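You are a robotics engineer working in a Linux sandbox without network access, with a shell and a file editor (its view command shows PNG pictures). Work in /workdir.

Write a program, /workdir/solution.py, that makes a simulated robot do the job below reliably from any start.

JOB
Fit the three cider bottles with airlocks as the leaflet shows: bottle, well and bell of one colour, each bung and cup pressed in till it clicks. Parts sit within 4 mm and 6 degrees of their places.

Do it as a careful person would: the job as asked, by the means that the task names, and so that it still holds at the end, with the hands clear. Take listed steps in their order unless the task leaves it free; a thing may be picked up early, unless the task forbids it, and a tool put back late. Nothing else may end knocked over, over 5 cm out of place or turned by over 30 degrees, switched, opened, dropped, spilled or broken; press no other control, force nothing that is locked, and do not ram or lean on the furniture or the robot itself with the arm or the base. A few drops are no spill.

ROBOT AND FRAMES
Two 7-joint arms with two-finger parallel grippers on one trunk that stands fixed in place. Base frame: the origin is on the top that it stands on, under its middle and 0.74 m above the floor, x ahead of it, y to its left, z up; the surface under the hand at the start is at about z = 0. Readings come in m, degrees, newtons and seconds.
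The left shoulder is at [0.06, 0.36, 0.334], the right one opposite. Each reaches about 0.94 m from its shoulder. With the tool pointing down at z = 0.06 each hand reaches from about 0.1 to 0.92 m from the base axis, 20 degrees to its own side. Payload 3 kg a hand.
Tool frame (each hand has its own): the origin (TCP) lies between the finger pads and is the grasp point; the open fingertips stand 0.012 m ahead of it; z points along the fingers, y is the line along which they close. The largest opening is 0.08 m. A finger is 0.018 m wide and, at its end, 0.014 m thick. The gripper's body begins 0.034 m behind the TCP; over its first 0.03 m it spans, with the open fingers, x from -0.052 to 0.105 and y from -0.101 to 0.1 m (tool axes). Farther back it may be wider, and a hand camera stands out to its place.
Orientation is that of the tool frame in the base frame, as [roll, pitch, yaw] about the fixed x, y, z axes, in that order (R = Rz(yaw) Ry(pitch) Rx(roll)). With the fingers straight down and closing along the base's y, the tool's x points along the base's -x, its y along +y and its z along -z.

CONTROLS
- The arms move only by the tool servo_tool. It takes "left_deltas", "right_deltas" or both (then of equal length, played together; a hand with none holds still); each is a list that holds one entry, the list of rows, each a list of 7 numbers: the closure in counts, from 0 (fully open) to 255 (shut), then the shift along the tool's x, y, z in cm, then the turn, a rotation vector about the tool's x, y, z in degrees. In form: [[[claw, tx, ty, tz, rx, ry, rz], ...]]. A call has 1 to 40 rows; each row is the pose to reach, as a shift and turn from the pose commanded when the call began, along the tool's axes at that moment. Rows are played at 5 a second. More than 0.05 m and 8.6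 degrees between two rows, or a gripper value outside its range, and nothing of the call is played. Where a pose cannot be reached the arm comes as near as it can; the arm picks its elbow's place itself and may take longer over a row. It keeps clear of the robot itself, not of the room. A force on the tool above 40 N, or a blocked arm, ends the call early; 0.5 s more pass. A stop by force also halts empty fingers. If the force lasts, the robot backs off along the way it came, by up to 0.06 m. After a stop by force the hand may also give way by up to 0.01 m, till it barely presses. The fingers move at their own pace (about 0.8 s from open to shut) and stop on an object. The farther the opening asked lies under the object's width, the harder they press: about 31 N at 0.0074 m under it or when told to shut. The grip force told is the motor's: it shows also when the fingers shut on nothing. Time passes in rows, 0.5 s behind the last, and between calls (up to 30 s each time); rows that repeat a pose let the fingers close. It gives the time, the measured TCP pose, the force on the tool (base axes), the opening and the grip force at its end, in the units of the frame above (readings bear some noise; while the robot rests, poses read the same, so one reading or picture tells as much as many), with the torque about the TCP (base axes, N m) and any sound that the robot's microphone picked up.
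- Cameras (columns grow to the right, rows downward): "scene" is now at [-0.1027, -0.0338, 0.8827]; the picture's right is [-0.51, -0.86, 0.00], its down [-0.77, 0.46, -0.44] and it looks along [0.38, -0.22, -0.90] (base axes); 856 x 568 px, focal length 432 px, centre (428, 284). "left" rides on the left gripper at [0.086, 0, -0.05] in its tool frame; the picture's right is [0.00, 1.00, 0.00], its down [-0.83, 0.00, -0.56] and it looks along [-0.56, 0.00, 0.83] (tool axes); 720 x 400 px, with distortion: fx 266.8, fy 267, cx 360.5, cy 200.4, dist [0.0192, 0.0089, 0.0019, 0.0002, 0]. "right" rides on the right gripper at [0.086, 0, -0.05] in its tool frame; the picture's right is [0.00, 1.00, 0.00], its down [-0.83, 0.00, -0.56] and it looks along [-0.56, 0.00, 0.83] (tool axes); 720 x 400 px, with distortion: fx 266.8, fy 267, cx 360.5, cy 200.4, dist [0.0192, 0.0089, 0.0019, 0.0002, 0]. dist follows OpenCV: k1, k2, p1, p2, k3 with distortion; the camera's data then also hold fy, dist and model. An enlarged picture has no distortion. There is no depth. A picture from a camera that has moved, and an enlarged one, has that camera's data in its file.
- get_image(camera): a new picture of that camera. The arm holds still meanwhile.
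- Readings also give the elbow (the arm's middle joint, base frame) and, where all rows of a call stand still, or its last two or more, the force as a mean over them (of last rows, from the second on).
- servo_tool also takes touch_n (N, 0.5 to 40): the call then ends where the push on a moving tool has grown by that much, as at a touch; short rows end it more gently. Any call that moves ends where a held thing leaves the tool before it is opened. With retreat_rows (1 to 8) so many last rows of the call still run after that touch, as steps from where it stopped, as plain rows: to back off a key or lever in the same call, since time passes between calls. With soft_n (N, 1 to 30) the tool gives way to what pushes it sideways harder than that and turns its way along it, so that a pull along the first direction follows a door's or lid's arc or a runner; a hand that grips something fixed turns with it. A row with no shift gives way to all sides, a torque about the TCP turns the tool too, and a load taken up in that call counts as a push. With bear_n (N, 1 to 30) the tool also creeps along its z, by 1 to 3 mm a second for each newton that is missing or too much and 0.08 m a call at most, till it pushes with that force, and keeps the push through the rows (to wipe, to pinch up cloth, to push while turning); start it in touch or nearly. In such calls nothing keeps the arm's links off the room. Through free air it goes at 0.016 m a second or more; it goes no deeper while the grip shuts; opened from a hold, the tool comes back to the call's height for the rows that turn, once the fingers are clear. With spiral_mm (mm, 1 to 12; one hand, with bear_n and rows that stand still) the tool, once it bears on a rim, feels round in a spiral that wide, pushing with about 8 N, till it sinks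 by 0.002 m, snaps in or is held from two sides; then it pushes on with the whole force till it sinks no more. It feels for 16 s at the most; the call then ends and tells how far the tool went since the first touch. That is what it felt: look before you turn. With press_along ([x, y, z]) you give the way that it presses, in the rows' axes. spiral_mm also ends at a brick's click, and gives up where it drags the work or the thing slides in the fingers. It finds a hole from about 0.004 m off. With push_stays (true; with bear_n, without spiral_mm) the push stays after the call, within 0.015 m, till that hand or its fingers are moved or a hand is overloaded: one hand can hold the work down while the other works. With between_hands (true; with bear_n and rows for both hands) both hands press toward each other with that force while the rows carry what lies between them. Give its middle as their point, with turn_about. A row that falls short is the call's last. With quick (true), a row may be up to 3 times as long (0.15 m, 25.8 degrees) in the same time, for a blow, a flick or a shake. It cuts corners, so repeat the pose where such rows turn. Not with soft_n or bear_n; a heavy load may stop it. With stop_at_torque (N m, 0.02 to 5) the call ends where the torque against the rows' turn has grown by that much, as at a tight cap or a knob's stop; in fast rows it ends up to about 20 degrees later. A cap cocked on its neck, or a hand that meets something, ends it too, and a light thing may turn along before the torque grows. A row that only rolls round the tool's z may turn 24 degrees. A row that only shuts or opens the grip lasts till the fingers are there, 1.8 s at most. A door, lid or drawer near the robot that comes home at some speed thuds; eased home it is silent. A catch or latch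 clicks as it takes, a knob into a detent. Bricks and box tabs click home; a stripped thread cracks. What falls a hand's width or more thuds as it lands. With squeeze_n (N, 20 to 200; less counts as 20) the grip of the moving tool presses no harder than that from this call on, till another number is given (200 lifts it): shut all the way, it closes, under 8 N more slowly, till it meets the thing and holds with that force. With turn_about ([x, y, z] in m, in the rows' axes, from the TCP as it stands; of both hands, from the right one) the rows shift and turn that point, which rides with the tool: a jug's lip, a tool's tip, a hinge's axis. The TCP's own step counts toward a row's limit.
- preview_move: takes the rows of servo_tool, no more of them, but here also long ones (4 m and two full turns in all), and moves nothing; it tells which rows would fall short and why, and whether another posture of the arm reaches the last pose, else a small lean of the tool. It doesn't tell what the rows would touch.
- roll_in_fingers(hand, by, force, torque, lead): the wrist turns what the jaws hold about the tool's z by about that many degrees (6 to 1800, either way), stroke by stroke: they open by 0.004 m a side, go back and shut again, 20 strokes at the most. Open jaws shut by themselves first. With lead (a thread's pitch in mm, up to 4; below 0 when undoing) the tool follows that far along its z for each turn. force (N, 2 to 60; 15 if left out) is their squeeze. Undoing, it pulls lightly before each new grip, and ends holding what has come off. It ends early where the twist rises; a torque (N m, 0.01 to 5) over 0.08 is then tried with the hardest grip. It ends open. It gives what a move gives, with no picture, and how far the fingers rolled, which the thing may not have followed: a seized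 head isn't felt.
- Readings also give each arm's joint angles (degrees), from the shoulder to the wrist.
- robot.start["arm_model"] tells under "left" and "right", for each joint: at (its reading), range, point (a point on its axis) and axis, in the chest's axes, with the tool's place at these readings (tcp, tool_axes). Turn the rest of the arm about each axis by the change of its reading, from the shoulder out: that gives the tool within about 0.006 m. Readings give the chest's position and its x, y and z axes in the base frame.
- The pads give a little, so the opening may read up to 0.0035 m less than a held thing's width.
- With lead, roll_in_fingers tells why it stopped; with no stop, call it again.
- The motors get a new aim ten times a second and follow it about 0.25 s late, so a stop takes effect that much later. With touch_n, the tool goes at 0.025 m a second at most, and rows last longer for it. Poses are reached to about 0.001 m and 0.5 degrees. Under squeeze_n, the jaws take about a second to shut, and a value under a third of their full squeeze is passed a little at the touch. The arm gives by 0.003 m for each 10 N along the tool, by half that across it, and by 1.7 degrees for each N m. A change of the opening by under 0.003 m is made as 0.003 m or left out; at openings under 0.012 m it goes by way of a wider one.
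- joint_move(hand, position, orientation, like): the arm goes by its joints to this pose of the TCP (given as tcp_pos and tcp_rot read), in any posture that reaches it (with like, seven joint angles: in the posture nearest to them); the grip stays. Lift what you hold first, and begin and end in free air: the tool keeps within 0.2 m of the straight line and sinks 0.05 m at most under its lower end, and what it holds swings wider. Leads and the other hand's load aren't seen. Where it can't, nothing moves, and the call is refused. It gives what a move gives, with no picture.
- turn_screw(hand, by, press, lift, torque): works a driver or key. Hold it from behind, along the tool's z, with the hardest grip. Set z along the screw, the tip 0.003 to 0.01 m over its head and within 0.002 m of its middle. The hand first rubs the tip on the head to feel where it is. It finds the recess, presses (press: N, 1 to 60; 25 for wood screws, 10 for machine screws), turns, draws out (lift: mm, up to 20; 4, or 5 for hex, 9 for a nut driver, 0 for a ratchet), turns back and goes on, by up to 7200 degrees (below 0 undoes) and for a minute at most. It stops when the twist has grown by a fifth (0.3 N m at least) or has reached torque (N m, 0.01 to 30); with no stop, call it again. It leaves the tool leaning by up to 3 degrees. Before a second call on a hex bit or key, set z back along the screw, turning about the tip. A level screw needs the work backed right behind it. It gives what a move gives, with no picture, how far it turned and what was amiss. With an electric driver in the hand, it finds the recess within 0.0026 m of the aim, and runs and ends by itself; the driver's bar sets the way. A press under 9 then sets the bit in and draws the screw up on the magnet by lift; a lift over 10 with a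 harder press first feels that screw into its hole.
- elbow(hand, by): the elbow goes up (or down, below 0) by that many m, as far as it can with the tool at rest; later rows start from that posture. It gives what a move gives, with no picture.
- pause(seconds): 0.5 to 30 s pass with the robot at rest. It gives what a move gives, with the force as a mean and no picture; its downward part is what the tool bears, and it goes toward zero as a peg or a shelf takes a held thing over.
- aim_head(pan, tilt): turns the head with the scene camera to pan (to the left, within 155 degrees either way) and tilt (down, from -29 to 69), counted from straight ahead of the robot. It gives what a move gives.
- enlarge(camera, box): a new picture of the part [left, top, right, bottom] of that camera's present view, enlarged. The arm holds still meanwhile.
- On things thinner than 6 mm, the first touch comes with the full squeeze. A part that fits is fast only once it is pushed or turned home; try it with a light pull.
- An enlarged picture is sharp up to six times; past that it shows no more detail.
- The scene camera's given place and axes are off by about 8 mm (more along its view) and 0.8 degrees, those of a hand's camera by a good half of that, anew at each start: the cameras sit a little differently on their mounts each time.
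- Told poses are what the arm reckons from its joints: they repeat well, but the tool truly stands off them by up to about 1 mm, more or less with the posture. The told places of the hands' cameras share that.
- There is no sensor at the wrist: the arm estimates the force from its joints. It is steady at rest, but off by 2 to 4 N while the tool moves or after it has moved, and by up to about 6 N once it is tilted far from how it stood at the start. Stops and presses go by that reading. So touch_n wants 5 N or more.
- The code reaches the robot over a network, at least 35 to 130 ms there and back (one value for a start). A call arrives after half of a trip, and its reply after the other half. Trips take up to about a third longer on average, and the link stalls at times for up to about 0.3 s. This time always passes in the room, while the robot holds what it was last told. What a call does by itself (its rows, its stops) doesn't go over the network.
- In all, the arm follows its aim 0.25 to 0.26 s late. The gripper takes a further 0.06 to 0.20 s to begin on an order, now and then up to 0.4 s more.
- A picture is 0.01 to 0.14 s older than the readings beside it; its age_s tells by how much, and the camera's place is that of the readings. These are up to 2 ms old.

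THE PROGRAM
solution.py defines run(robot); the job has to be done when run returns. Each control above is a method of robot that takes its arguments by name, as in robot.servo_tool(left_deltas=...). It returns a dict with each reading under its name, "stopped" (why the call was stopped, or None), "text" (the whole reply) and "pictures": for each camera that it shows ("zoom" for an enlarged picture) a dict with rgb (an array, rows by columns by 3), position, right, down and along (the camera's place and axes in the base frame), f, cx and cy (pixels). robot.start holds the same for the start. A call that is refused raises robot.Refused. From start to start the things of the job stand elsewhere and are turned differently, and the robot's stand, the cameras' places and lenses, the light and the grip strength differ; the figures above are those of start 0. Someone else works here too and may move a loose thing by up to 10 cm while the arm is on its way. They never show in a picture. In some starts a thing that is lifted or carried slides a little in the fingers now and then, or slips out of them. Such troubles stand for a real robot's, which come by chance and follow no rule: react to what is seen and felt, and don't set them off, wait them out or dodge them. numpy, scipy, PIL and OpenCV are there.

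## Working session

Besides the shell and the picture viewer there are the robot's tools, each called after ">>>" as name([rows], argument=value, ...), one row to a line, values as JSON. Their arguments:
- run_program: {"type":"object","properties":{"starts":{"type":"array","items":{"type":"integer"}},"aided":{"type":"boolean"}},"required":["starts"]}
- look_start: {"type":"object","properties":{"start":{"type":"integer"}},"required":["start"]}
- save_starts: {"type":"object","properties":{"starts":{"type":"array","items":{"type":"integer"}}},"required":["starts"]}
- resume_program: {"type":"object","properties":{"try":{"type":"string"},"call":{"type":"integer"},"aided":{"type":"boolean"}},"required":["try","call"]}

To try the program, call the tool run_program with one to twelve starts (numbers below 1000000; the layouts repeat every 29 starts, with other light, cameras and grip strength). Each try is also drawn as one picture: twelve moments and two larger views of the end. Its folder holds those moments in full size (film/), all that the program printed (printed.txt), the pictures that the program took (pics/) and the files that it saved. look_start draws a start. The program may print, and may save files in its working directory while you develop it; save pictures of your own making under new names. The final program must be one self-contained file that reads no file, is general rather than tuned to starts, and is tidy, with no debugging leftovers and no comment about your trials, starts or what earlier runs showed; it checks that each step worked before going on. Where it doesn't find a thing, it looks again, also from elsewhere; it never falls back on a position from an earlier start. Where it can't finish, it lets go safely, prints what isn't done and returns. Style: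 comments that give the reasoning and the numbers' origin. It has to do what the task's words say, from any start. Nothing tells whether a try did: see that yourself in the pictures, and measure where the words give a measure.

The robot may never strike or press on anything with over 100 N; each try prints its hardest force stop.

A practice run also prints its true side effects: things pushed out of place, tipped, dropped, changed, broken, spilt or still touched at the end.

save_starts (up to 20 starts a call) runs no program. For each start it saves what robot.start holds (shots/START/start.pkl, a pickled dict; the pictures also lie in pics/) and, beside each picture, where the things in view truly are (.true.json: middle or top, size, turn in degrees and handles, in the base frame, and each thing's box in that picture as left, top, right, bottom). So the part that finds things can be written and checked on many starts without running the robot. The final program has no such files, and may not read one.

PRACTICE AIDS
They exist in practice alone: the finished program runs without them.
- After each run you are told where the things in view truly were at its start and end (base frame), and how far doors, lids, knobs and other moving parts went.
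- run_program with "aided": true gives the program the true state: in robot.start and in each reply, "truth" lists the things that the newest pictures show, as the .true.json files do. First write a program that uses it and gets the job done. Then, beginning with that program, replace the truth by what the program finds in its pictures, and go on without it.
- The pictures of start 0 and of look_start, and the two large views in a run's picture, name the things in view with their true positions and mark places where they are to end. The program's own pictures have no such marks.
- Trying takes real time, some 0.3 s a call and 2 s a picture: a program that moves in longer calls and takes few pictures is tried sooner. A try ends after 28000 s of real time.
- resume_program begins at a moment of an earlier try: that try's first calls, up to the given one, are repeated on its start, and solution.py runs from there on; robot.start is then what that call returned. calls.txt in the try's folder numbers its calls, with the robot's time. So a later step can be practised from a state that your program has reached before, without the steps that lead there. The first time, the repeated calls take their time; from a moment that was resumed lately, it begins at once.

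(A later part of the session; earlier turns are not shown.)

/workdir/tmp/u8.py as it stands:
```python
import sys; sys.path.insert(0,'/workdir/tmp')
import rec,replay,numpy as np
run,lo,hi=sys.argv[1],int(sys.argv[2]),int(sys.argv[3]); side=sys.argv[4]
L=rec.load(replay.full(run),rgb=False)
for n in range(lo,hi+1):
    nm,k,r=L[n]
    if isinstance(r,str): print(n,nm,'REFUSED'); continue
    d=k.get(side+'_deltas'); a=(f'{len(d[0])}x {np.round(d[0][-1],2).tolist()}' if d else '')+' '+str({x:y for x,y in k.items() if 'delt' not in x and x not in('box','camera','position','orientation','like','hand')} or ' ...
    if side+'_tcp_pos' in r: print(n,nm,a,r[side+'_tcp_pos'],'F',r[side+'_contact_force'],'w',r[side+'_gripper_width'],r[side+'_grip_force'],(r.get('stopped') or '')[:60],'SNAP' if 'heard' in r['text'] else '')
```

>>> run_program(starts=[320,330,304,305,306,307,308,309])

```text
start 320: the program ran to its end; ended at 1955 s after 1325 calls; force stops 2, the hardest at 67 N; side effects: none; picture: runs/028_start320/film.png
truly, at the start (base frame, m): green cider bottle middle [0.253, 0.358, 0.084], turned -2.0 degrees; green airlock bell middle [0.403, -0.113, 0.028], turned 174.0 degrees; yellow cider bottle middle [0.401, 0.441, 0.084], turned -63.0 degrees; yellow airlock bell middle [0.265, -0.06, 0.044], turned 130.0 degrees; red cider bottle middle [0.138, 0.183, 0.084], turned 158.0 degrees; red airlock bell middle [0.177, -0.172, 0.028], turned 123.0 degrees; rubber bung middle [0.38, -0.429, 0.016], turned 34.0 degrees; airlock cup middle [0.407, 0.157, 0.019], turned -153.0 degrees; rubber bung middle [0.34, 0.01, 0.016], turned -51.0 degrees; airlock cup middle [0.145, -0.087, 0.019], turned 111.0 degrees; rubber bung middle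 [0.174, -0.336, 0.016], turned -19.0 degrees; airlock cup middle [0.163, -0.267, 0.019], turned -106.0 degrees; leaflet middle [0.602, 0.102, 0.133], turned -101.0 degrees
truly, at the end (base frame, m): green cider bottle middle [0.27, 0.149, 0.1], turned -3.0 degrees; green airlock bell middle [0.27, 0.15, 0.255], turned -123.0 degrees; yellow cider bottle middle [0.27, 0.049, 0.1], turned -112.0 degrees; yellow airlock bell middle [0.271, 0.047, 0.255], turned 178.0 degrees; red cider bottle middle [0.27, -0.051, 0.1], turned -167.0 degrees; red airlock bell middle [0.269, -0.05, 0.255], turned -172.0 degrees; rubber bung middle [0.27, 0.149, 0.185], turned 85.0 degrees; airlock cup middle [0.27, -0.051, 0.225], turned -173.0 degrees; rubber bung middle [0.27, 0.049, 0.185], turned -55.0 degrees; airlock cup middle [0.27, 0.149, 0.225], turned 31.0 degrees; rubber bung middle [0.27, -0.051, 0.185], turned -143.0 degrees; airlock cup middle [0.271, 0.048, 0.225], turned 5.0 degrees
Trying anew: the bung lies otherwise than planned for.
Trying anew: the right arm did not arrive as planned.
Trying anew: the left hand was held up: stopped in row 4 (left hand): the force on the tool changed by as much as was asked; the commanded pose now lies on the row's line, as far along as the tool got.
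Trying anew: the left arm did not arrive as planned.
Trying anew: the left arm cannot move straight on.
Trying anew: the left arm cannot move straight on.
Trying anew: the right arm cannot move straight on.
All three bottles are fitted with their airlocks.

start 330: the program ran to its end; ended at 1175 s after 782 calls; force stops 0; side effects: none; picture: runs/028_start330/film.png
truly, at the start (base frame, m): green cider bottle middle [0.311, 0.198, 0.084], turned 45.0 degrees; green airlock bell middle [0.282, -0.496, 0.043], turned -60.0 degrees; yellow cider bottle middle [0.223, 0.329, 0.084], turned -90.0 degrees; yellow airlock bell middle [0.431, -0.043, 0.028], turned 101.0 degrees; red cider bottle middle [0.111, 0.067, 0.084], turned -99.0 degrees; red airlock bell middle [0.17, -0.157, 0.028], turned -178.0 degrees; rubber bung middle [0.317, -0.235, 0.014], turned 0.0 degrees; airlock cup middle [0.47, -0.479, 0.019], turned 66.0 degrees; rubber bung middle [0.343, -0.063, 0.016], turned -46.0 degrees; airlock cup middle [0.23, -0.105, 0.035], turned 12.0 degrees; rubber bung middle [0.184, -0.354, 0.014], turned 8.0 degrees; airlock cup middle [0.25, -0.229, 0.019], turned 82.0 degrees; leaflet middle [0.611, -0.089, 0.133], turned -79.0 degrees; airlock board middle [0.323, -0.386, 0.016], turned -86.0 degrees
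truly, at the end (base frame, m): green cider bottle middle [0.271, 0.05, 0.1], turned 45.0 degrees; green airlock bell middle [0.272, 0.049, 0.255], turned -31.0 degrees; yellow cider bottle middle [0.269, -0.049, 0.1], turned -78.0 degrees; yellow airlock bell middle [0.268, -0.049, 0.255], turned 136.0 degrees; red cider bottle middle [0.27, -0.15, 0.1], turned -59.0 degrees; red airlock bell middle [0.271, -0.15, 0.255], turned 98.0 degrees; rubber bung middle [0.271, 0.05, 0.185], turned 9.0 degrees; airlock cup middle [0.271, 0.05, 0.225], turned 6.0 degrees; rubber bung middle [0.27, -0.15, 0.185], turned -22.0 degrees; airlock cup middle [0.271, -0.15, 0.225], turned -26.0 degrees; rubber bung middle [0.269, -0.049, 0.185], turned 112.0 degrees; airlock cup middle [0.269, -0.049, 0.225], turned -98.0 degrees
Trying anew: no way is found for the right arm.
Trying anew: no way is found for the left arm.
Trying anew: no way is found for the left arm.
Trying anew: no way is found for the left arm.
Trying anew: no way is found for the left arm.
Trying anew: no way is found for the left arm.
Trying anew: no way is found for the left arm.
Trying anew: no way is found for the left arm.
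Trying anew: no way is found for the left arm.
Trying anew: no way is found for the left arm.
All three bottles are fitted with their airlocks.

start 304: the program ran to its end; ended at 786 s after 624 calls; force stops 0; side effects: none; picture: runs/028_start304/film.png
truly, at the start (base frame, m): green cider bottle middle [0.219, 0.116, 0.084], turned -126.0 degrees; yellow cider bottle middle [0.153, -0.061, 0.084], turned 23.0 degrees; yellow airlock bell middle [0.311, -0.297, 0.044], turned 73.0 degrees; red cider bottle middle [0.378, 0.116, 0.084], turned -8.0 degrees; red airlock bell middle [0.243, -0.199, 0.044], turned -58.0 degrees; rubber bung middle [0.164, -0.163, 0.016], turned 110.0 degrees; airlock cup middle [0.433, -0.137, 0.019], turned -90.0 degrees; airlock cup middle [0.424, -0.234, 0.019], turned -115.0 degrees; rubber bung middle [0.33, -0.431, 0.031], turned 34.0 degrees; airlock cup middle [0.448, -0.618, 0.019], turned -17.0 degrees; leaflet middle [0.618, -0.22, 0.133], turned -99.0 degrees; airlock board middle [0.255, -0.51, 0.016], turned -102.0 degrees
truly, at the end (base frame, m): green cider bottle middle [0.27, -0.049, 0.1], turned -146.0 degrees; green airlock bell middle [0.269, -0.049, 0.255], turned -150.0 degrees; yellow cider bottle middle [0.27, -0.149, 0.1], turned 18.0 degrees; yellow airlock bell middle [0.269, -0.149, 0.255], turned 63.0 degrees; red cider bottle middle [0.27, -0.249, 0.1], turned -29.0 degrees; red airlock bell middle [0.269, -0.248, 0.255], turned -43.0 degrees; rubber bung middle [0.27, -0.049, 0.185], turned 127.0 degrees; airlock cup middle [0.27, -0.049, 0.225], turned 16.0 degrees; rubber bung middle [0.27, -0.249, 0.185], turned 51.0 degrees; airlock cup middle [0.27, -0.249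, 0.225], turned -61.0 degrees; rubber bung middle [0.27, -0.149, 0.185], turned 76.0 degrees; airlock cup middle [0.27, -0.149, 0.225], turned -43.0 degrees
Trying anew: no way is found for the left arm.
All three bottles are fitted with their airlocks.

start 305: the program ran to its end; ended at 1578 s after 1299 calls; force stops 0; side effects: cider bung on the floor; picture: runs/028_start305/film.png
truly, at the start (base frame, m): green cider bottle middle [0.291, 0.538, 0.084], turned -176.0 degrees; green airlock bell middle [0.294, -0.3, 0.028], turned -23.0 degrees; yellow cider bottle middle [0.268, 0.387, 0.084], turned 30.0 degrees; yellow airlock bell middle [0.175, 0.177, 0.028], turned 173.0 degrees; red cider bottle middle [0.418, 0.152, 0.084], turned -154.0 degrees; red airlock bell middle [0.364, 0.011, 0.028], turned 90.0 degrees; rubber bung middle [0.473, -0.122, 0.016], turned 38.0 degrees; airlock cup middle [0.156, 0.002, 0.019], turned -135.0 degrees; rubber bung middle [0.276, 0.048, 0.032], turned -149.0 degrees; airlock cup middle [0.44, -0.307, 0.019], turned 134.0 degrees; rubber bung middle [0.179, -0.2, 0.016], turned 101.0 degrees; airlock cup middle [0.495, -0.236, 0.019], turned -79.0 degrees; leaflet middle [0.6, 0.207, 0.133], turned -92.0 degrees; airlock board middle [0.32, -0.165, 0.016], turned -90.0 degrees
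truly, at the end (base frame, m): green cider bottle middle [0.271, 0.251, 0.1], turned 134.0 degrees; green airlock bell middle [0.294, -0.3, 0.028], turned -23.0 degrees; yellow cider bottle middle [0.269, 0.151, 0.1], turned 22.0 degrees; yellow airlock bell middle [0.175, 0.177, 0.028], turned 173.0 degrees; red cider bottle middle [0.271, 0.05, 0.1], turned -173.0 degrees; red airlock bell middle [0.364, 0.011, 0.028], turned 90.0 degrees; rubber bung middle [0.271, 0.05, 0.186], turned 142.0 degrees; airlock cup middle [0.156, 0.002, 0.019], turned -135.0 degrees; airlock cup middle [0.44, -0.307, 0.019], turned 134.0 degrees; rubber bung middle [0.269, 0.151, 0.185], turned 66.0 degrees; airlock cup middle [0.495, -0.236, 0.019], turned -79.0 degrees
Trying anew: the fingers did not close on the bung as they should.
Trying anew: the bung has slipped from the fingers.
Trying anew: no way is found to take a bung.
Trying anew: the bung is no longer where it was.
Trying anew: a bung is not to be found.
Trying anew: a bung is not to be found.
Trying anew: a bung is not to be found.
Trying anew: no way is found to take a bung.
Trying anew: a bung is not to be found.
Trying anew: a bung is not to be found.
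Not done: bung at the green well, cup at the green well, cup at the yellow well, cup at the red well, bell at the green well, bell at the yellow well, bell at the red well.

start 306: the program ran to its end; ended at 1147 s after 722 calls; force stops 0; side effects: none; picture: runs/028_start306/film.png
truly, at the start (base frame, m): green cider bottle middle [0.402, 0.16, 0.084], turned 17.0 degrees; green airlock bell middle [0.343, -0.348, 0.043], turned 101.0 degrees; yellow cider bottle middle [0.371, 0.26, 0.084], turned -37.0 degrees; yellow airlock bell middle [0.134, -0.089, 0.028], turned -147.0 degrees; red cider bottle middle [0.091, 0.153, 0.084], turned -168.0 degrees; red airlock bell middle [0.3, -0.193, 0.018], turned -4.0 degrees; rubber bung middle [0.376, 0.033, 0.016], turned 157.0 degrees; airlock cup middle [0.226, -0.368, 0.034], turned -111.0 degrees; rubber bung middle [0.151, 0.011, 0.016], turned -7.0 degrees; airlock cup middle [0.252, -0.585, 0.019], turned 86.0 degrees; rubber bung middle [0.336, -0.493, 0.016], turned 64.0 degrees; airlock cup middle [0.489, -0.134, 0.019], turned -10.0 degrees; leaflet middle [0.604, -0.023, 0.133], turned -80.0 degrees; airlock board middle [0.304, -0.341, 0.016], turned -102.0 degrees
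truly, at the end (base frame, m): green cider bottle middle [0.27, 0.099, 0.1], turned 22.0 degrees; green airlock bell middle [0.272, 0.099, 0.255], turned -68.0 degrees; yellow cider bottle middle [0.271, -0.001, 0.1], turned -56.0 degrees; yellow airlock bell middle [0.133, -0.034, 0.018], turned 177.0 degrees; red cider bottle middle [0.271, -0.1, 0.1], turned -141.0 degrees; red airlock bell middle [0.272, -0.101, 0.255], turned 86.0 degrees; rubber bung middle [0.271, -0.001, 0.185], turned -171.0 degrees; airlock cup middle [0.271, -0.1, 0.225], turned -7.0 degrees; rubber bung middle [0.271, -0.1, 0.185], turned 52.0 degrees; airlock cup middle [0.271, -0.001, 0.225], turned 12.0 degrees; rubber bung middle [0.27, 0.099, 0.185], turned 157.0 degrees; airlock cup middle [0.27, 0.099, 0.225], turned 74.0 degrees
Trying anew: the yellow bell has slipped from the fingers.
Trying anew: the right hand was held up: stopped in row 8 (right hand): the force on the tool changed by as much as was asked; the commanded pose now lies on the row's line, as far along as the tool got.
Trying anew: the green bell is no longer where it was.
Trying anew: no way is found for the left arm.
Trying anew: no way is found for the left arm.
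Trying anew: no way is found for the left arm.
Trying anew: no way is found for the right arm.
Trying anew: no way is found for the right arm.
Trying anew: no way is found for the left arm.
Trying anew: no way is found for the left arm.
Trying anew: no way is found for the right arm.
Trying anew: no way is found for the right arm.
Trying anew: no way is found for the left arm.
Trying anew: no way is found for the left arm.
Trying anew: no way is found for the right arm.
Trying anew: no way is found for the right arm.
Trying anew: no way is found for the left arm.
Trying anew: no way is found for the left arm.
Trying anew: no way is found for the right arm.
Trying anew: no way is found for the right arm.
Trying anew: no way is found for the left arm.
Trying anew: no way is found for the left arm.
Trying anew: no way is found for the right arm.
Trying anew: no way is found for the right arm.
Trying anew: no way is found for the left arm.
Trying anew: no way is found for the left arm.
Not done: bell at the yellow well.

start 307: the program ran to its end; ended at 735 s after 611 calls; force stops 0; side effects: none; picture: runs/028_start307/film.png
truly, at the start (base frame, m): green cider bottle middle [0.382, 0.463, 0.084], turned 31.0 degrees; green airlock bell middle [0.369, -0.24, 0.028], turned -26.0 degrees; yellow cider bottle middle [0.224, 0.481, 0.084], turned 159.0 degrees; yellow airlock bell middle [0.479, -0.083, 0.028], turned 159.0 degrees; red cider bottle middle [0.373, 0.367, 0.084], turned -52.0 degrees; red airlock bell middle [0.191, 0.12, 0.028], turned 78.0 degrees; rubber bung middle [0.155, -0.067, 0.016], turned -55.0 degrees; airlock cup middle [0.311, 0.069, 0.019], turned 101.0 degrees; rubber bung middle [0.172, 0.249, 0.016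], turned 20.0 degrees; airlock cup middle [0.21, -0.258, 0.02], turned -91.0 degrees; rubber bung middle [0.359, 0.137, 0.016], turned 73.0 degrees; airlock cup middle [0.272, -0.102, 0.034], turned -73.0 degrees; leaflet middle [0.542, 0.321, 0.133], turned -88.0 degrees; airlock board middle [0.313, -0.101, 0.016], turned -91.0 degrees
truly, at the end (base frame, m): green cider bottle middle [0.271, 0.351, 0.1], turned -17.0 degrees; green airlock bell middle [0.271, 0.351, 0.255], turned -67.0 degrees; yellow cider bottle middle [0.269, 0.25, 0.1], turned 131.0 degrees; yellow airlock bell middle [0.27, 0.25, 0.255], turned -123.0 degrees; red cider bottle middle [0.27, 0.15, 0.1], turned -78.0 degrees; red airlock bell middle [0.27, 0.151, 0.255], turned 133.0 degrees; rubber bung middle [0.269, 0.25, 0.185], turned -97.0 degrees; airlock cup middle [0.271, 0.351, 0.225], turned -75.0 degrees; rubber bung middle [0.27, 0.15, 0.185], turned 7.0 degrees; airlock cup middle [0.27, 0.25, 0.225], turned -33.0 degrees; rubber bung middle [0.271, 0.351, 0.185], turned 83.0 degrees; airlock cup middle [0.27, 0.15, 0.225], turned -40.0 degrees
Trying anew: the yellow bell has slipped from the fingers.
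All three bottles are fitted with their airlocks.

start 308: the program ran to its end; ended at 759 s after 606 calls; force stops 0; side effects: none; picture: runs/028_start308/film.png
truly, at the start (base frame, m): green cider bottle middle [0.393, 0.442, 0.084], turned 156.0 degrees; green airlock bell middle [0.387, -0.107, 0.028], turned 96.0 degrees; yellow cider bottle middle [0.087, 0.134, 0.084], turned 162.0 degrees; yellow airlock bell middle [0.458, -0.388, 0.028], turned -5.0 degrees; red cider bottle middle [0.395, 0.128, 0.084], turned 142.0 degrees; red airlock bell middle [0.197, -0.134, 0.018], turned 87.0 degrees; rubber bung middle [0.372, 0.051, 0.016], turned 4.0 degrees; airlock cup middle [0.513, -0.295, 0.019], turned -20.0 degrees; rubber bung middle [0.404, -0.052, 0.016], turned -20.0 degrees; airlock cup middle [0.337, -0.431, 0.019], turned -6.0 degrees; rubber bung middle [0.173, -0.276, 0.016], turned -19.0 degrees; airlock cup middle [0.286, -0.104, 0.035], turned 13.0 degrees; leaflet middle [0.597, 0.114, 0.133], turned -100.0 degrees; airlock board middle [0.331, -0.275, 0.016], turned -91.0 degrees
truly, at the end (base frame, m): green cider bottle middle [0.27, 0.149, 0.1], turned 99.0 degrees; green airlock bell middle [0.268, 0.15, 0.255], turned 103.0 degrees; yellow cider bottle middle [0.269, 0.049, 0.1], turned -157.0 degrees; yellow airlock bell middle [0.269, 0.048, 0.255], turned 50.0 degrees; red cider bottle middle [0.27, -0.049, 0.1], turned 132.0 degrees; red airlock bell middle [0.27, -0.049, 0.255], turned 71.0 degrees; rubber bung middle [0.269, 0.149, 0.185], turned -19.0 degrees; airlock cup middle [0.27, -0.049, 0.225], turned -149.0 degrees; rubber bung middle [0.269, 0.049, 0.185], turned -81.0 degrees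; airlock cup middle [0.269, 0.15, 0.225], turned 40.0 degrees; rubber bung middle [0.27, -0.049, 0.185], turned -86.0 degrees; airlock cup middle [0.269, 0.049, 0.225], turned 18.0 degrees
All three bottles are fitted with their airlocks.

start 309: the program ran to its end; ended at 806 s after 627 calls; force stops 0; side effects: none; picture: runs/028_start309/film.png
truly, at the start (base frame, m): green cider bottle middle [0.156, 0.682, 0.084], turned -49.0 degrees; green airlock bell middle [0.165, 0.065, 0.028], turned 129.0 degrees; yellow cider bottle middle [0.399, 0.459, 0.084], turned 113.0 degrees; yellow airlock bell middle [0.285, 0.099, 0.044], turned -39.0 degrees; red cider bottle middle [0.412, 0.25, 0.084], turned -24.0 degrees; red airlock bell middle [0.564, -0.014, 0.018], turned 50.0 degrees; rubber bung middle [0.198, 0.261, 0.016], turned 148.0 degrees; airlock cup middle [0.16, -0.128, 0.019], turned -109.0 degrees; rubber bung middle [0.375, 0.174, 0.016], turned 114.0 degrees; airlock cup middle [0.255, -0.205, 0.019], turned -2.0 degrees; rubber bung middle [0.288, -0.132, 0.031], turned -16.0 degrees; airlock cup middle [0.403, -0.214, 0.019], turned 11.0 degrees; leaflet middle [0.588, 0.338, 0.133], turned -94.0 degrees; airlock board middle [0.32, -0.065, 0.016], turned -90.0 degrees
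truly, at the end (base frame, m): green cider bottle middle [0.271, 0.35, 0.1], turned -28.0 degrees; green airlock bell middle [0.271, 0.351, 0.255], turned -166.0 degrees; yellow cider bottle middle [0.27, 0.249, 0.1], turned 53.0 degrees; yellow airlock bell middle [0.269, 0.249, 0.255], turned 16.0 degrees; red cider bottle middle [0.269, 0.15, 0.1], turned -49.0 degrees; red airlock bell middle [0.27, 0.151, 0.256], turned 55.0 degrees; rubber bung middle [0.269, 0.15, 0.186], turned 132.0 degrees; airlock cup middle [0.269, 0.249, 0.225], turned 75.0 degrees; rubber bung middle [0.27, 0.249, 0.185], turned 104.0 degrees; airlock cup middle [0.271, 0.351, 0.225], turned -60.0 degrees; rubber bung middle [0.271, 0.35, 0.185], turned -7.0 degrees; airlock cup middle [0.27, 0.15, 0.226], turned -19.0 degrees
Trying anew: no way is found for the left arm.
Trying anew: the bung lies otherwise than planned for.
Trying anew: no way is found for the left arm.
All three bottles are fitted with their airlocks.
```

```bash
cd /workdir; grep -E "MOVE|TROUBLE|hunt" runs/028_start320/dev.txt | cut -c1-210; echo; grep -n -i "stop" runs/028_start320/calls.txt | grep -v "as much as was asked" | cut -c1-250 | head
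```

```text
[64] MOVE yellow bell at [ 0.265 -0.061  0.044] tilt 0 -> [0.251 0.551 0.057] left cost 1.3 slant 30 h 54.0 cpu 37
[109] MOVE cup at [ 0.145 -0.088  0.019] tilt 90 -> [0.375 0.27  0.022] left cost 2.7 slant 105 h 66.0 cpu 45
[146] MOVE cup at [ 0.162 -0.268  0.019] tilt 90 -> [0.409 0.064 0.026] left cost 5.2 slant -60 h 54.5 cpu 58
[181] MOVE bung at [ 0.175 -0.336  0.016] tilt 0 -> [ 0.481 -0.498  0.045] right cost 9.4 slant 60 h 43.0 cpu 66
TROUBLE the bung lies otherwise than planned for None
[199] MOVE yellow bottle at [0.401 0.441 0.084] tilt 0 -> yellow left cost 0.7 slant 15 h 156.0 cpu 88
[235] MOVE green bottle at [0.253 0.357 0.084] tilt 0 -> green left cost 0.9 slant 45 h 156.0 cpu 91
[271] MOVE red bottle at [0.138 0.182 0.083] tilt 0 -> red right cost 1.2 slant -15 h 156.0 cpu 94
[316] MOVE bung at [ 0.38  -0.43   0.016] tilt 0 -> green right cost 0.6 slant 15 h 26.5 cpu 97
[352] MOVE bung at [0.34  0.01  0.016] tilt 0 -> yellow right cost 1.8 slant -30 h 30.0 cpu 100
[397] MOVE green bell PUSHES bung by [ 0.042 -0.102  0.   ] at [ 0.403 -0.114  0.028] tilt 0 -> [ 0.179 -0.301  0.064] right cost 3.8 slant 45 h 57.5 cpu 179
[456] t=628 hunt missing [] cpu 184
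[456] MOVE green bell PUSHES bung by [ 0.042 -0.102  0.   ] at [0.295 0.348 0.028] tilt 0 -> [ 0.178 -0.302  0.064] right cost 4.1 slant 45 h 57.5 cpu 263
TROUBLE the right arm did not arrive as planned None
[496] MOVE green bell PUSHES bung by [ 0.042 -0.102  0.   ] at [0.29  0.35  0.028] tilt 4 -> [ 0.178 -0.302  0.064] left cost 5.4 slant 45 h 57.5 cpu 344
TROUBLE the left hand was held up: stopped in row 4 (left hand): the force on the tool changed by as much as was asked; the commanded pose now lies on the row's line, as far along as the tool got None
[603] t=858 hunt missing [] cpu 355
[603] MOVE green bell PUSHES bung by [ 0.042 -0.102  0.   ] at [0.308 0.359 0.028] tilt 0 -> [ 0.178 -0.302  0.064] right cost 4.6 slant 45 h 57.5 cpu 435
[664] t=963 hunt missing [] cpu 441
[664] MOVE green bell PUSHES bung by [ 0.042 -0.102  0.   ] at [0.293 0.349 0.028] tilt 0 -> [ 0.179 -0.304  0.062] left cost 4.8 slant 45 h 54.0 cpu 505
[729] t=1071 hunt missing [] cpu 509
[729] MOVE green bell PUSHES bung by [ 0.042 -0.102  0.   ] at [0.3   0.361 0.028] tilt 3 -> [ 0.181 -0.308  0.061] left cost 4.6 slant 45 h 54.0 cpu 571
[792] t=1177 hunt missing [] cpu 576
[792] MOVE green bell PUSHES bung by [ 0.055 -0.095  0.   ] at [0.302 0.36  0.028] tilt 0 -> [ 0.173 -0.3    0.063] left cost 6.0 slant 45 h 57.5 cpu 626
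TROUBLE the left arm did not arrive as planned None
[833] MOVE yellow bell PUSHES bung by [ 0.055 -0.095  0.   ] at [0.25  0.549 0.028] tilt 0 -> [ 0.173 -0.3    0.063] left cost 5.7 slant 45 h 57.5 cpu 678
TROUBLE the left arm cannot move straight on None
[873] MOVE green bell PUSHES bung by [ 0.055 -0.095  0.   ] at [0.299 0.359 0.028] tilt 0 -> [ 0.173 -0.3    0.063] left cost 5.7 slant 45 h 57.5 cpu 729
TROUBLE the left arm cannot move straight on None
[911] MOVE red bell PUSHES bung by [ 0.055 -0.095  0.   ] at [ 0.177 -0.171  0.029] tilt 0 -> [ 0.173 -0.3    0.063] right cost 6.4 slant 45 h 57.5 cpu 781
TROUBLE the right arm cannot move straight on None
[952] MOVE red bell PUSHES bung by [ 0.042 -0.102  0.   ] at [ 0.318 -0.452  0.028] tilt 0 -> [ 0.18  -0.297  0.061] right cost 2.2 slant 45 h 55.0 cpu 852
[991] t=1567 hunt missing [] cpu 857
[991] MOVE bung at [ 0.207 -0.442  0.015] tilt 90 -> red right cost 6.7 slant 75 h 27.8 cpu 857
[1038] MOVE cup at [0.401 0.077 0.019] tilt 90 -> yellow right cost 2.4 slant -60 h 52.0 cpu 863
[1076] MOVE cup at [0.401 0.276 0.019] tilt 90 -> green left cost 2.0 slant 105 h 52.0 cpu 871
[1121] MOVE cup at [0.409 0.155 0.017] tilt 91 -> red left cost 5.3 slant 75 h 46.3 cpu 875
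[1161] MOVE red bell at [ 0.299 -0.462  0.028] tilt 0 -> red right cost 1.1 slant 30 h 54.0 cpu 878
[1203] MOVE yellow bell at [0.411 0.408 0.018] tilt 77 -> yellow left cost 1.6 slant -75 h 51.5 cpu 881
[1259] MOVE green bell at [0.288 0.345 0.018] tilt 77 -> green left cost 3.3 slant -75 h 51.5 cpu 884
```

```bash
cd /workdir; grep -vE "proud|line_up|enter|press" runs/028_start305/dev.txt | cut -c1-230 | head -70
```

```text
[66] t=72 survey [('green bottle', [0.291, 0.536, 0.084], 0), ('yellow bottle', [0.268, 0.387, 0.083], 0), ('red bottle', [0.418, 0.152, 0.083], 0), ('green bell', [0.295, -0.301, 0.028], 0), ('yellow bell', [0.175, 0.177, 0.028],
[66] MOVE bung at [0.276 0.048 0.032] tilt 0 -> [0.483 0.545 0.046] left cost 7.6 slant -7 h 42.5 cpu 39
[84] t=125 relocate bung  sup 0.78
[87] t=130 relocate bung  sup 0.75
[87] t=130 relocate bung  sup 0.76
[90] t=134 relocate bung  sup 0.61
[90] t=134 relocate bung  sup 0.68
[91] servo_tool ['stopped in row 5 (left hand): TOUCH']
TROUBLE the fingers did not close on the bung as they should None
[95] MOVE bung at [0.276 0.049 0.032] tilt 0 -> [0.483 0.545 0.046] left cost 7.1 slant -7 h 42.5 cpu 45
[99] t=149 relocate bung  sup 0.75
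[102] t=154 relocate bung  sup 0.77
[102] t=154 relocate bung  sup 0.76
[105] t=158 relocate bung  sup 0.69
[105] t=158 relocate bung  sup 0.72
[106] servo_tool ['stopped in row 5 (left hand): TOUCH']
[110] t=164 held sup 0.66 slant -7 h 40.7 y -0.0/-0.01 w 0.0289 g 4.9 
[118] joint_move ['heard: thud', 'stopped (left hand): the held thing left the tool']
TROUBLE the bung has slipped from the fingers [0.5029 0.4988 0.1967]
[119] joint_move ['heard: thud']
[145] t=201 hunt missing [] cpu 50
[145] MOVE green bottle at [0.291 0.536 0.084] tilt 0 -> green left cost 0.6 slant 30 h 156.0 cpu 73
[152] t=234 relocate green bottle  sup 0.68
[155] t=239 relocate green bottle  sup 0.71
[155] t=239 relocate green bottle  sup 0.70
[158] t=243 relocate green bottle  sup 0.71
[158] t=243 relocate green bottle  sup 0.70
[161] t=246 held sup 0.70 slant 30 h 154.8 y 0.4/-0.00 w 0.0286 g 36.7 
[167] t=253 held sup 0.59 slant 29 h 155.7 y 0.3/-0.00 w 0.0283 g 37.1 
[170] t=256 held sup 0.66 slant 29 h 155.8 y 0.0/0.00 w 0.0283 g 37.1 
[173] servo_tool ['stopped in row 14 (left hand): TOUCH']
[190] MOVE red bottle at [0.418 0.152 0.083] tilt 0 -> red left cost 0.3 slant 0 h 156.0 cpu 77
[195] t=288 relocate red bottle  sup 0.70
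[198] t=292 relocate red bottle  sup 0.73
[198] t=292 relocate red bottle  sup 0.71
[201] t=296 relocate red bottle  sup 0.71
[201] t=296 relocate red bottle  sup 0.71
[204] t=300 held sup 0.69 slant 0 h 155.3 y 0.6/-0.01 w 0.0283 g 37.0 
[208] t=304 held sup 0.68 slant 0 h 155.5 y 0.2/-0.00 w 0.0283 g 36.9 
[211] t=306 held sup 0.68 slant 0 h 155.1 y -0.2/0.00 w 0.0283 g 37.3 
[214] servo_tool ['stopped in row 14 (left hand): TOUCH']
[222] MOVE yellow bottle at [0.268 0.387 0.083] tilt 0 -> yellow left cost 0.8 slant 45 h 156.0 cpu 80
[230] t=330 relocate yellow bottle  sup 0.64
[233] t=335 relocate yellow bottle  sup 0.75
[233] t=335 relocate yellow bottle  sup 0.69
[236] t=338 relocate yellow bottle  sup 0.71
[236] t=338 relocate yellow bottle  sup 0.73
[241] t=344 held sup 0.64 slant 44 h 156.4 y 0.3/-0.00 w 0.0289 g 36.9 
[247] t=350 held sup 0.57 slant 44 h 156.4 y 0.1/-0.00 w 0.0289 g 36.7 
[250] t=353 held sup 0.53 slant 44 h 155.9 y 0.3/-0.00 w 0.0289 g 36.5 
[253] servo_tool ['stopped in row 14 (left hand): TOUCH']
[256] MOVE bung at [ 0.474 -0.123  0.016] tilt 0 -> red left cost 0.7 slant 0 h 26.5 cpu 83
[263] t=370 relocate bung  sup 0.79
[266] t=376 relocate bung  sup 0.81
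[266] t=376 relocate bung  sup 0.80
[269] t=379 relocate bung  sup 0.76
[269] t=379 relocate bung  sup 0.78
[272] t=383 held sup 0.42 slant 0 h 26.8 y -0.4/0.00 w 0.0224 g 36.4 
[277] t=389 held sup 0.40 slant -1 h 26.7 y 0.1/-0.01 w 0.0213 g 36.9 
[280] t=391 held sup 0.37 slant -1 h 27.0 y -0.1/-0.01 w 0.0213 g 36.6 
[283] servo_tool ['stopped in row 8 (left hand): TOUCH']
[288] servo_tool ['heard: snap']
[292] MOVE bung at [ 0.18  -0.201  0.016] tilt 0 -> yellow left cost 1.0 slant 15 h 26.5 cpu 86
[298] t=410 relocate bung  sup 0.78
[301] t=415 relocate bung  sup 0.80
[301] t=415 relocate bung  sup 0.79
[304] t=419 relocate bung  sup 0.74
[304] t=419 relocate bung  sup 0.76
[307] t=423 held sup 0.46 slant 15 h 25.7 y -0.4/-0.00 w 0.0226 g 31.4 
[315] t=432 held sup 0.48 slant 15 h 25.9 y -0.2/0.00 w 0.0226 g 31.6 
```

```bash
cd /workdir; python3 tmp/u8.py 028_start305 104 120 left | cut -c1-220; grep -E "MOVE|TROUBLE|hunt" runs/028_start305/dev.txt | cut -c1-170 | tail -22; sed -n 112,121p runs/028_start305/calls.txt | cut -c1-200
```

```text
104 servo_tool 12x [99.0, -0.05, -0.08, 3.52, 0.19, -0.11, -0.1] {'touch_n': 8} [0.2718, 0.0448, 0.0621] F [1.8, 0.9, 1.0] w 0.0489 0.0  
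106 servo_tool 5x [99.0, 0.06, -0.0, 0.45, -0.0, 0.0, -0.0] {'touch_n': 6} [0.2721, 0.0446, 0.0591] F [1.6, 1.4, 2.4] w 0.0489 0.1 stopped in row 5 (left hand): the force on the tool changed  
107 servo_tool 1x [99.0, -0.0, 0.0, -0.03, -0.0, -0.0, -0.0]  [0.2721, 0.0447, 0.0591] F [1.7, 1.1, 1.5] w 0.0489 0.2  
108 servo_tool 1x [164, 0, 0, 0, 0, 0, 0]  [0.2721, 0.0446, 0.0592] F [1.2, 1.2, 1.0] w 0.0289 5.2  
109 servo_tool 6x [164.0, -1.03, 0.03, -7.93, -0.0, 0.0, -0.0]  [0.272, 0.0453, 0.1394] F [3.0, 0.9, -2.4] w 0.0289 4.9  
111 joint_move   [0.3114, -0.0047, 0.2203] F [1.3, 3.0, -1.1] w 0.0289 5.0  
112 joint_move   [0.3348, -0.0426, 0.3154] F [1.6, 1.1, -1.8] w 0.0289 5.6  
113 joint_move   [0.4163, 0.031, 0.3039] F [0.6, 0.6, -0.5] w 0.0289 5.0  
114 joint_move   [0.4791, 0.1213, 0.2895] F [3.1, 0.2, -0.4] w 0.0289 5.0  
115 joint_move   [0.5185, 0.2242, 0.2724] F [2.7, -0.7, 0.6] w 0.0289 5.1  
116 joint_move   [0.5328, 0.3324, 0.2533] F [1.7, 0.7, -1.0] w 0.0289 5.6  
117 joint_move   [0.5212, 0.4411, 0.2335] F [2.0, -0.3, 0.2] w 0.0289 5.1  
118 joint_move   [0.5047, 0.4943, 0.2244] F [2.7, 1.3, 0.0] w 0.0273 0.0 stopped (left hand): the held thing left the tool; the comma SNAP
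119 joint_move   [0.5118, 0.5018, 0.262] F [-1.0, 0.0, -2.0] w 0.0273 0.0  SNAP
120 joint_move   [0.5083, 0.5139, 0.3047] F [2.6, 0.3, 0.3] w 0.0273 0.0  
[292] MOVE bung at [ 0.18  -0.201  0.016] tilt 0 -> yellow left cost 1.0 slant 15 h 26.5 cpu 86
TROUBLE no way is found to take a bung [ 0.3168 -0.1617  0.0215]
[444] t=591 hunt missing [] cpu 124
[444] MOVE bung at [0.344 0.029 0.023] tilt 96 -> [0.354 0.415 0.022] right cost 10.4 slant -45 h 16.0 cpu 130
TROUBLE the bung is no longer where it was [0.3436 0.0287 0.0226]
TROUBLE the bung does not sit on its seat [0.2688 0.2511 0.185 ]
[621] t=797 hunt missing [('bung', None)] cpu 153
TROUBLE a bung is not to be found [0.3436 0.0287 0.0226]
TROUBLE the bung does not sit on its seat [0.2688 0.2511 0.185 ]
[785] t=986 hunt missing [('bung', None)] cpu 174
TROUBLE a bung is not to be found [0.3436 0.0287 0.0226]
TROUBLE the bung does not sit on its seat [0.2688 0.2511 0.185 ]
[930] t=1146 hunt missing [('bung', None)] cpu 197
TROUBLE a bung is not to be found [0.3436 0.0287 0.0226]
[981] t=1201 hunt missing [] cpu 208
TROUBLE no way is found to take a bung [ 0.3114 -0.164   0.0273]
TROUBLE the bung does not sit on its seat [0.2688 0.2511 0.185 ]
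[1139] t=1405 hunt missing [('bung', None)] cpu 385
TROUBLE a bung is not to be found [ 0.3114 -0.164   0.0273]
TROUBLE the bung does not sit on its seat [0.2688 0.2511 0.185 ]
[1295] t=1572 hunt missing [('bung', None)] cpu 405
TROUBLE a bung is not to be found [ 0.3114 -0.164   0.0273]
112 167.5 s joint_move
113 169.3 s joint_move
114 170.5 s joint_move
115 171.6 s joint_move
116 172.6 s joint_move
117 174.4 s joint_move
118 175.5 s joint_move
119 177.6 s joint_move
120 179.0 s joint_move
121 180.4 s joint_move
```

View /workdir/runs/028_start305/film.png

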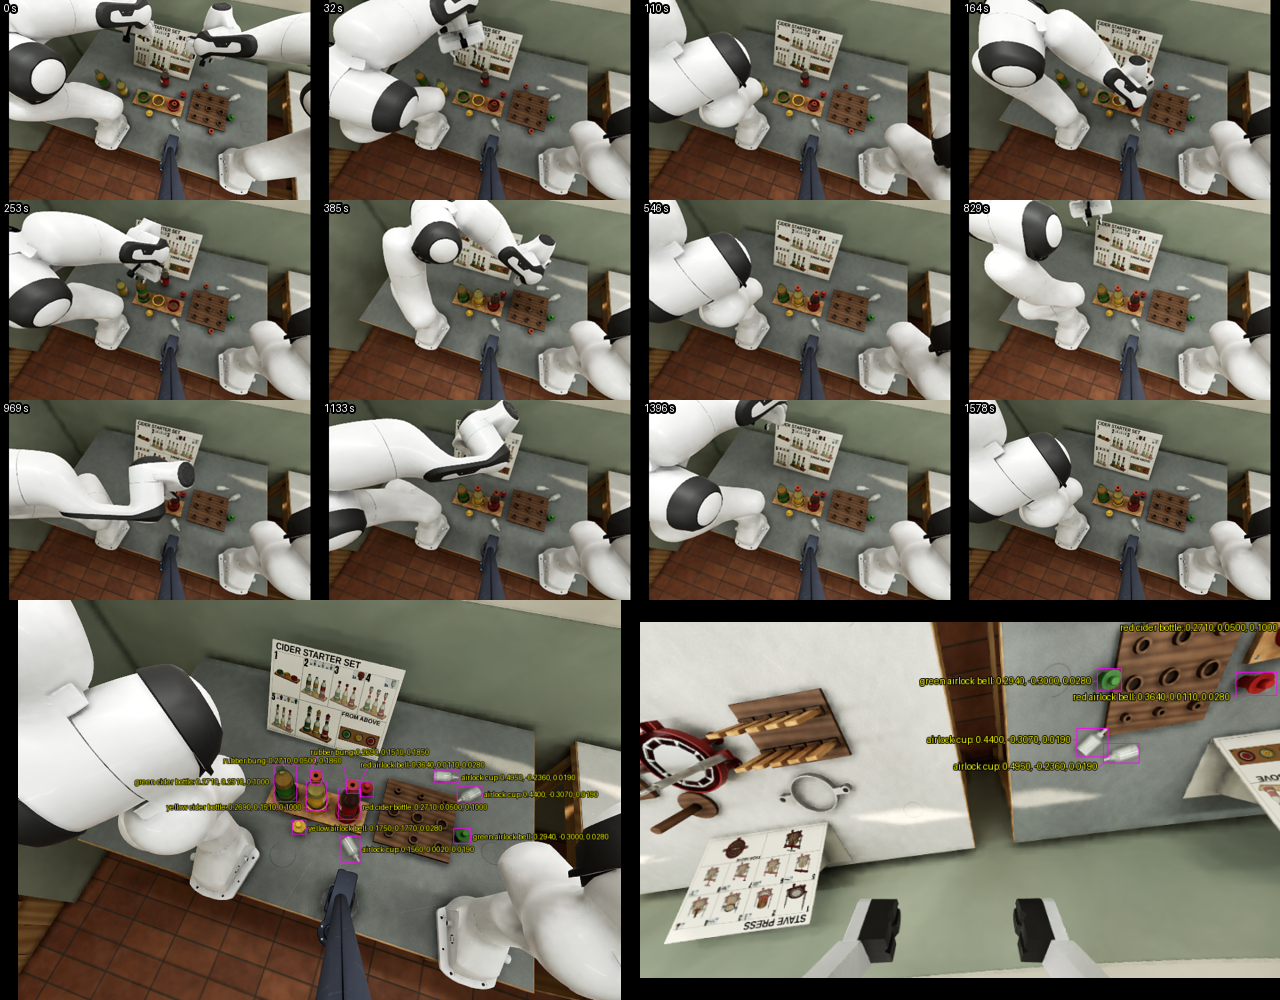

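```bash
cd /workdir; grep -E "held .* g [2-9]\.[0-9]" runs/0*/dev.txt | cut -c1-150 | tail -40; echo; grep -B3 -h "slipped" runs/02[68]*/dev.txt | cut -c1-150
```

```text
runs/026_start295/dev.txt:[105] t=143 held sup 0.68 slant 21 h 41.8 y 0.0/0.00 w 0.0293 g 3.9 
runs/026_start295/dev.txt:[119] t=160 held sup 0.73 slant 22 h 42.2 y 0.1/0.01 w 0.0293 g 3.9 
runs/028_start305/dev.txt:[110] t=164 held sup 0.66 slant -7 h 40.7 y -0.0/-0.01 w 0.0289 g 4.9 

[131] t=177 relocate cup  sup 0.64
[131] t=177 relocate cup  sup 0.63
[133] servo_tool ['stopped in row 5 (right hand): the held thing left the tool']
TROUBLE the cup has slipped from the fingers [ 0.2967 -0.2979  0.0775]
--
[351] t=485 relocate yellow bottle  sup 0.70
[351] t=485 relocate yellow bottle  sup 0.72
[353] servo_tool ['stopped in row 6 (left hand): the held thing left the tool']
TROUBLE the yellow bottle has slipped from the fingers [0.4144 0.0454 0.1588]
--
[118] t=148 held sup 0.69 slant 29 h 55.3 y -0.0/-0.00 w 0.0167 g 35.1 
[128] t=160 held sup 0.66 slant 30 h 55.8 y -0.2/-0.00 w 0.0167 g 35.0 
[131] servo_tool ['stopped in row 5 (left hand): the held thing left the tool']
TROUBLE the yellow bell has slipped from the fingers [0.3225 0.4695 0.0417]
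--
[106] servo_tool ['stopped in row 5 (left hand): TOUCH']
[110] t=164 held sup 0.66 slant -7 h 40.7 y -0.0/-0.01 w 0.0289 g 4.9 
[118] joint_move ['heard: thud', 'stopped (left hand): the held thing left the tool']
TROUBLE the bung has slipped from the fingers [0.5029 0.4988 0.1967]
--
[121] t=170 relocate yellow bell  sup 0.69
[121] t=170 relocate yellow bell  sup 0.66
[123] servo_tool ['stopped in row 6 (left hand): the held thing left the tool']
TROUBLE the yellow bell has slipped from the fingers [ 0.1349 -0.0898  0.108 ]
--
[485] t=591 relocate yellow bell  sup 0.76
[485] t=591 relocate yellow bell  sup 0.74
[487] servo_tool ['stopped in row 4 (left hand): the held thing left the tool']
TROUBLE the yellow bell has slipped from the fingers [ 0.4782 -0.0822  0.0792]
```

```bash
cd /workdir; grep -E "MOVE|TROUBLE|hunt|stopped" runs/028_start306/dev.txt | grep -v TOUCH | cut -c1-170 | sed -n 10,32p; for s in 330 304 309; do echo $s; grep -E "MOVE|TROUBLE|hunt" runs/028_start$s/dev.txt | grep -B1 TROUBLE | cut -c1-170; done
```

```text
[266] MOVE red bottle at [0.09  0.153 0.083] tilt 0 -> red right cost 1.0 slant -30 h 156.0 cpu 103
[297] MOVE bung at [ 0.335 -0.495  0.016] tilt 0 -> green right cost 0.9 slant 30 h 26.5 cpu 107
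[336] MOVE bung at [0.376 0.033 0.016] tilt 0 -> yellow right cost 0.9 slant 30 h 26.5 cpu 109
[369] MOVE bung at [0.3   0.439 0.016] tilt 0 -> red left cost 1.1 slant 30 h 26.5 cpu 112
[424] MOVE cup at [ 0.48  -0.519  0.022] tilt 89 -> yellow right cost 1.7 slant 75 h 52.0 cpu 116
[472] MOVE cup at [0.48  0.41  0.019] tilt 90 -> green left cost 2.1 slant 75 h 45.0 cpu 122
[517] servo_tool ['the left tool went since the first touch: [0.0035, -0.0004, -0.0136]', 'stopped in row 2 (left hand): it sank and bears again, or is held from two side
[524] MOVE cup at [ 0.225 -0.369  0.034] tilt 90 -> red right cost 4.7 slant -60 h 68.5 cpu 125
TROUBLE the right hand was held up: stopped in row 8 (right hand): the force on the tool changed by as much as was asked; the commanded pose now lies on the row's line, a
[544] MOVE cup at [ 0.226 -0.368  0.034] tilt 90 -> red right cost 6.2 slant 90 h 73.0 cpu 127
[596] MOVE green bell at [ 0.342 -0.35   0.043] tilt 0 -> green right cost 1.1 slant 75 h 51.5 cpu 131
TROUBLE the green bell is no longer where it was [ 0.342  -0.3497  0.0431]
[613] t=766 hunt missing [] cpu 132
[613] MOVE green bell at [ 0.322 -0.409  0.043] tilt 0 -> green right cost 0.9 slant 30 h 54.0 cpu 134
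[644] MOVE yellow bell at [ 0.132 -0.034  0.018] tilt 77 -> yellow left cost 3.8 slant 60 h 54.0 cpu 137
TROUBLE no way is found for the left arm None
[653] MOVE red bell at [ 0.3   -0.195  0.018] tilt 77 -> red right cost 4.5 slant -75 h 51.5 cpu 144
[694] MOVE yellow bell at [ 0.132 -0.034  0.018] tilt 77 -> yellow left cost 6.8 slant 60 h 54.0 cpu 147
TROUBLE no way is found for the left arm None
[701] MOVE yellow bell at [ 0.132 -0.034  0.018] tilt 77 -> [0.352 0.271 0.056] left cost 9.4 slant 60 h 54.0 cpu 158
TROUBLE no way is found for the left arm None
[702] MOVE yellow bell at [ 0.132 -0.034  0.018] tilt 77 -> [0.374 0.269 0.032] right cost 9.3 slant 68 h 53.4 cpu 168
TROUBLE no way is found for the right arm None
330
[597] MOVE cup at [ 0.23  -0.104  0.035] tilt 90 -> red right cost 3.6 slant 75 h 66.0 cpu 211
TROUBLE no way is found for the right arm None
--
[714] MOVE red bell at [ 0.171 -0.157  0.029] tilt 0 -> red left cost 2.7 slant 0 h 51.5 cpu 233
TROUBLE no way is found for the left arm None
[723] MOVE red bell at [ 0.171 -0.157  0.029] tilt 0 -> red left cost 2.7 slant 30 h 54.0 cpu 239
TROUBLE no way is found for the left arm None
[724] MOVE red bell at [ 0.171 -0.157  0.029] tilt 0 -> red left cost 3.2 slant -15 h 54.0 cpu 245
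TROUBLE no way is found for the left arm None
[725] MOVE red bell at [ 0.171 -0.157  0.029] tilt 0 -> red left cost 3.3 slant 0 h 51.5 cpu 252
TROUBLE no way is found for the left arm None
[726] MOVE red bell at [ 0.171 -0.157  0.029] tilt 0 -> red left cost 3.5 slant 0 h 51.5 cpu 258
TROUBLE no way is found for the left arm None
[727] MOVE red bell at [ 0.171 -0.157  0.029] tilt 0 -> red left cost 4.0 slant -15 h 54.0 cpu 265
TROUBLE no way is found for the left arm None
[728] MOVE red bell at [ 0.171 -0.157  0.029] tilt 0 -> red left cost 4.2 slant 0 h 51.5 cpu 271
TROUBLE no way is found for the left arm None
[729] MOVE red bell at [ 0.171 -0.157  0.029] tilt 0 -> red left cost 4.4 slant 0 h 38.0 cpu 277
TROUBLE no way is found for the left arm None
[730] MOVE red bell at [ 0.171 -0.157  0.029] tilt 0 -> red left cost 5.4 slant 0 h 51.5 cpu 284
TROUBLE no way is found for the left arm None
304
[254] MOVE bung at [ 0.164 -0.163  0.016] tilt 0 -> green left cost 1.9 slant 0 h 26.5 cpu 58
TROUBLE no way is found for the left arm None
309
[110] MOVE bung at [0.198 0.261 0.016] tilt 0 -> [0.464 0.676 0.033] left cost 11.1 slant -7 h 29.3 cpu 43
TROUBLE no way is found for the left arm None
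[111] MOVE bung at [0.198 0.261 0.016] tilt 0 -> [0.487 0.67  0.023] left cost 12.3 slant 60 h 43.0 cpu 52
TROUBLE the bung lies otherwise than planned for None
[123] MOVE bung at [0.198 0.261 0.016] tilt 0 -> [0.464 0.676 0.033] left cost 14.0 slant -7 h 29.3 cpu 58
TROUBLE no way is found for the left arm None
```

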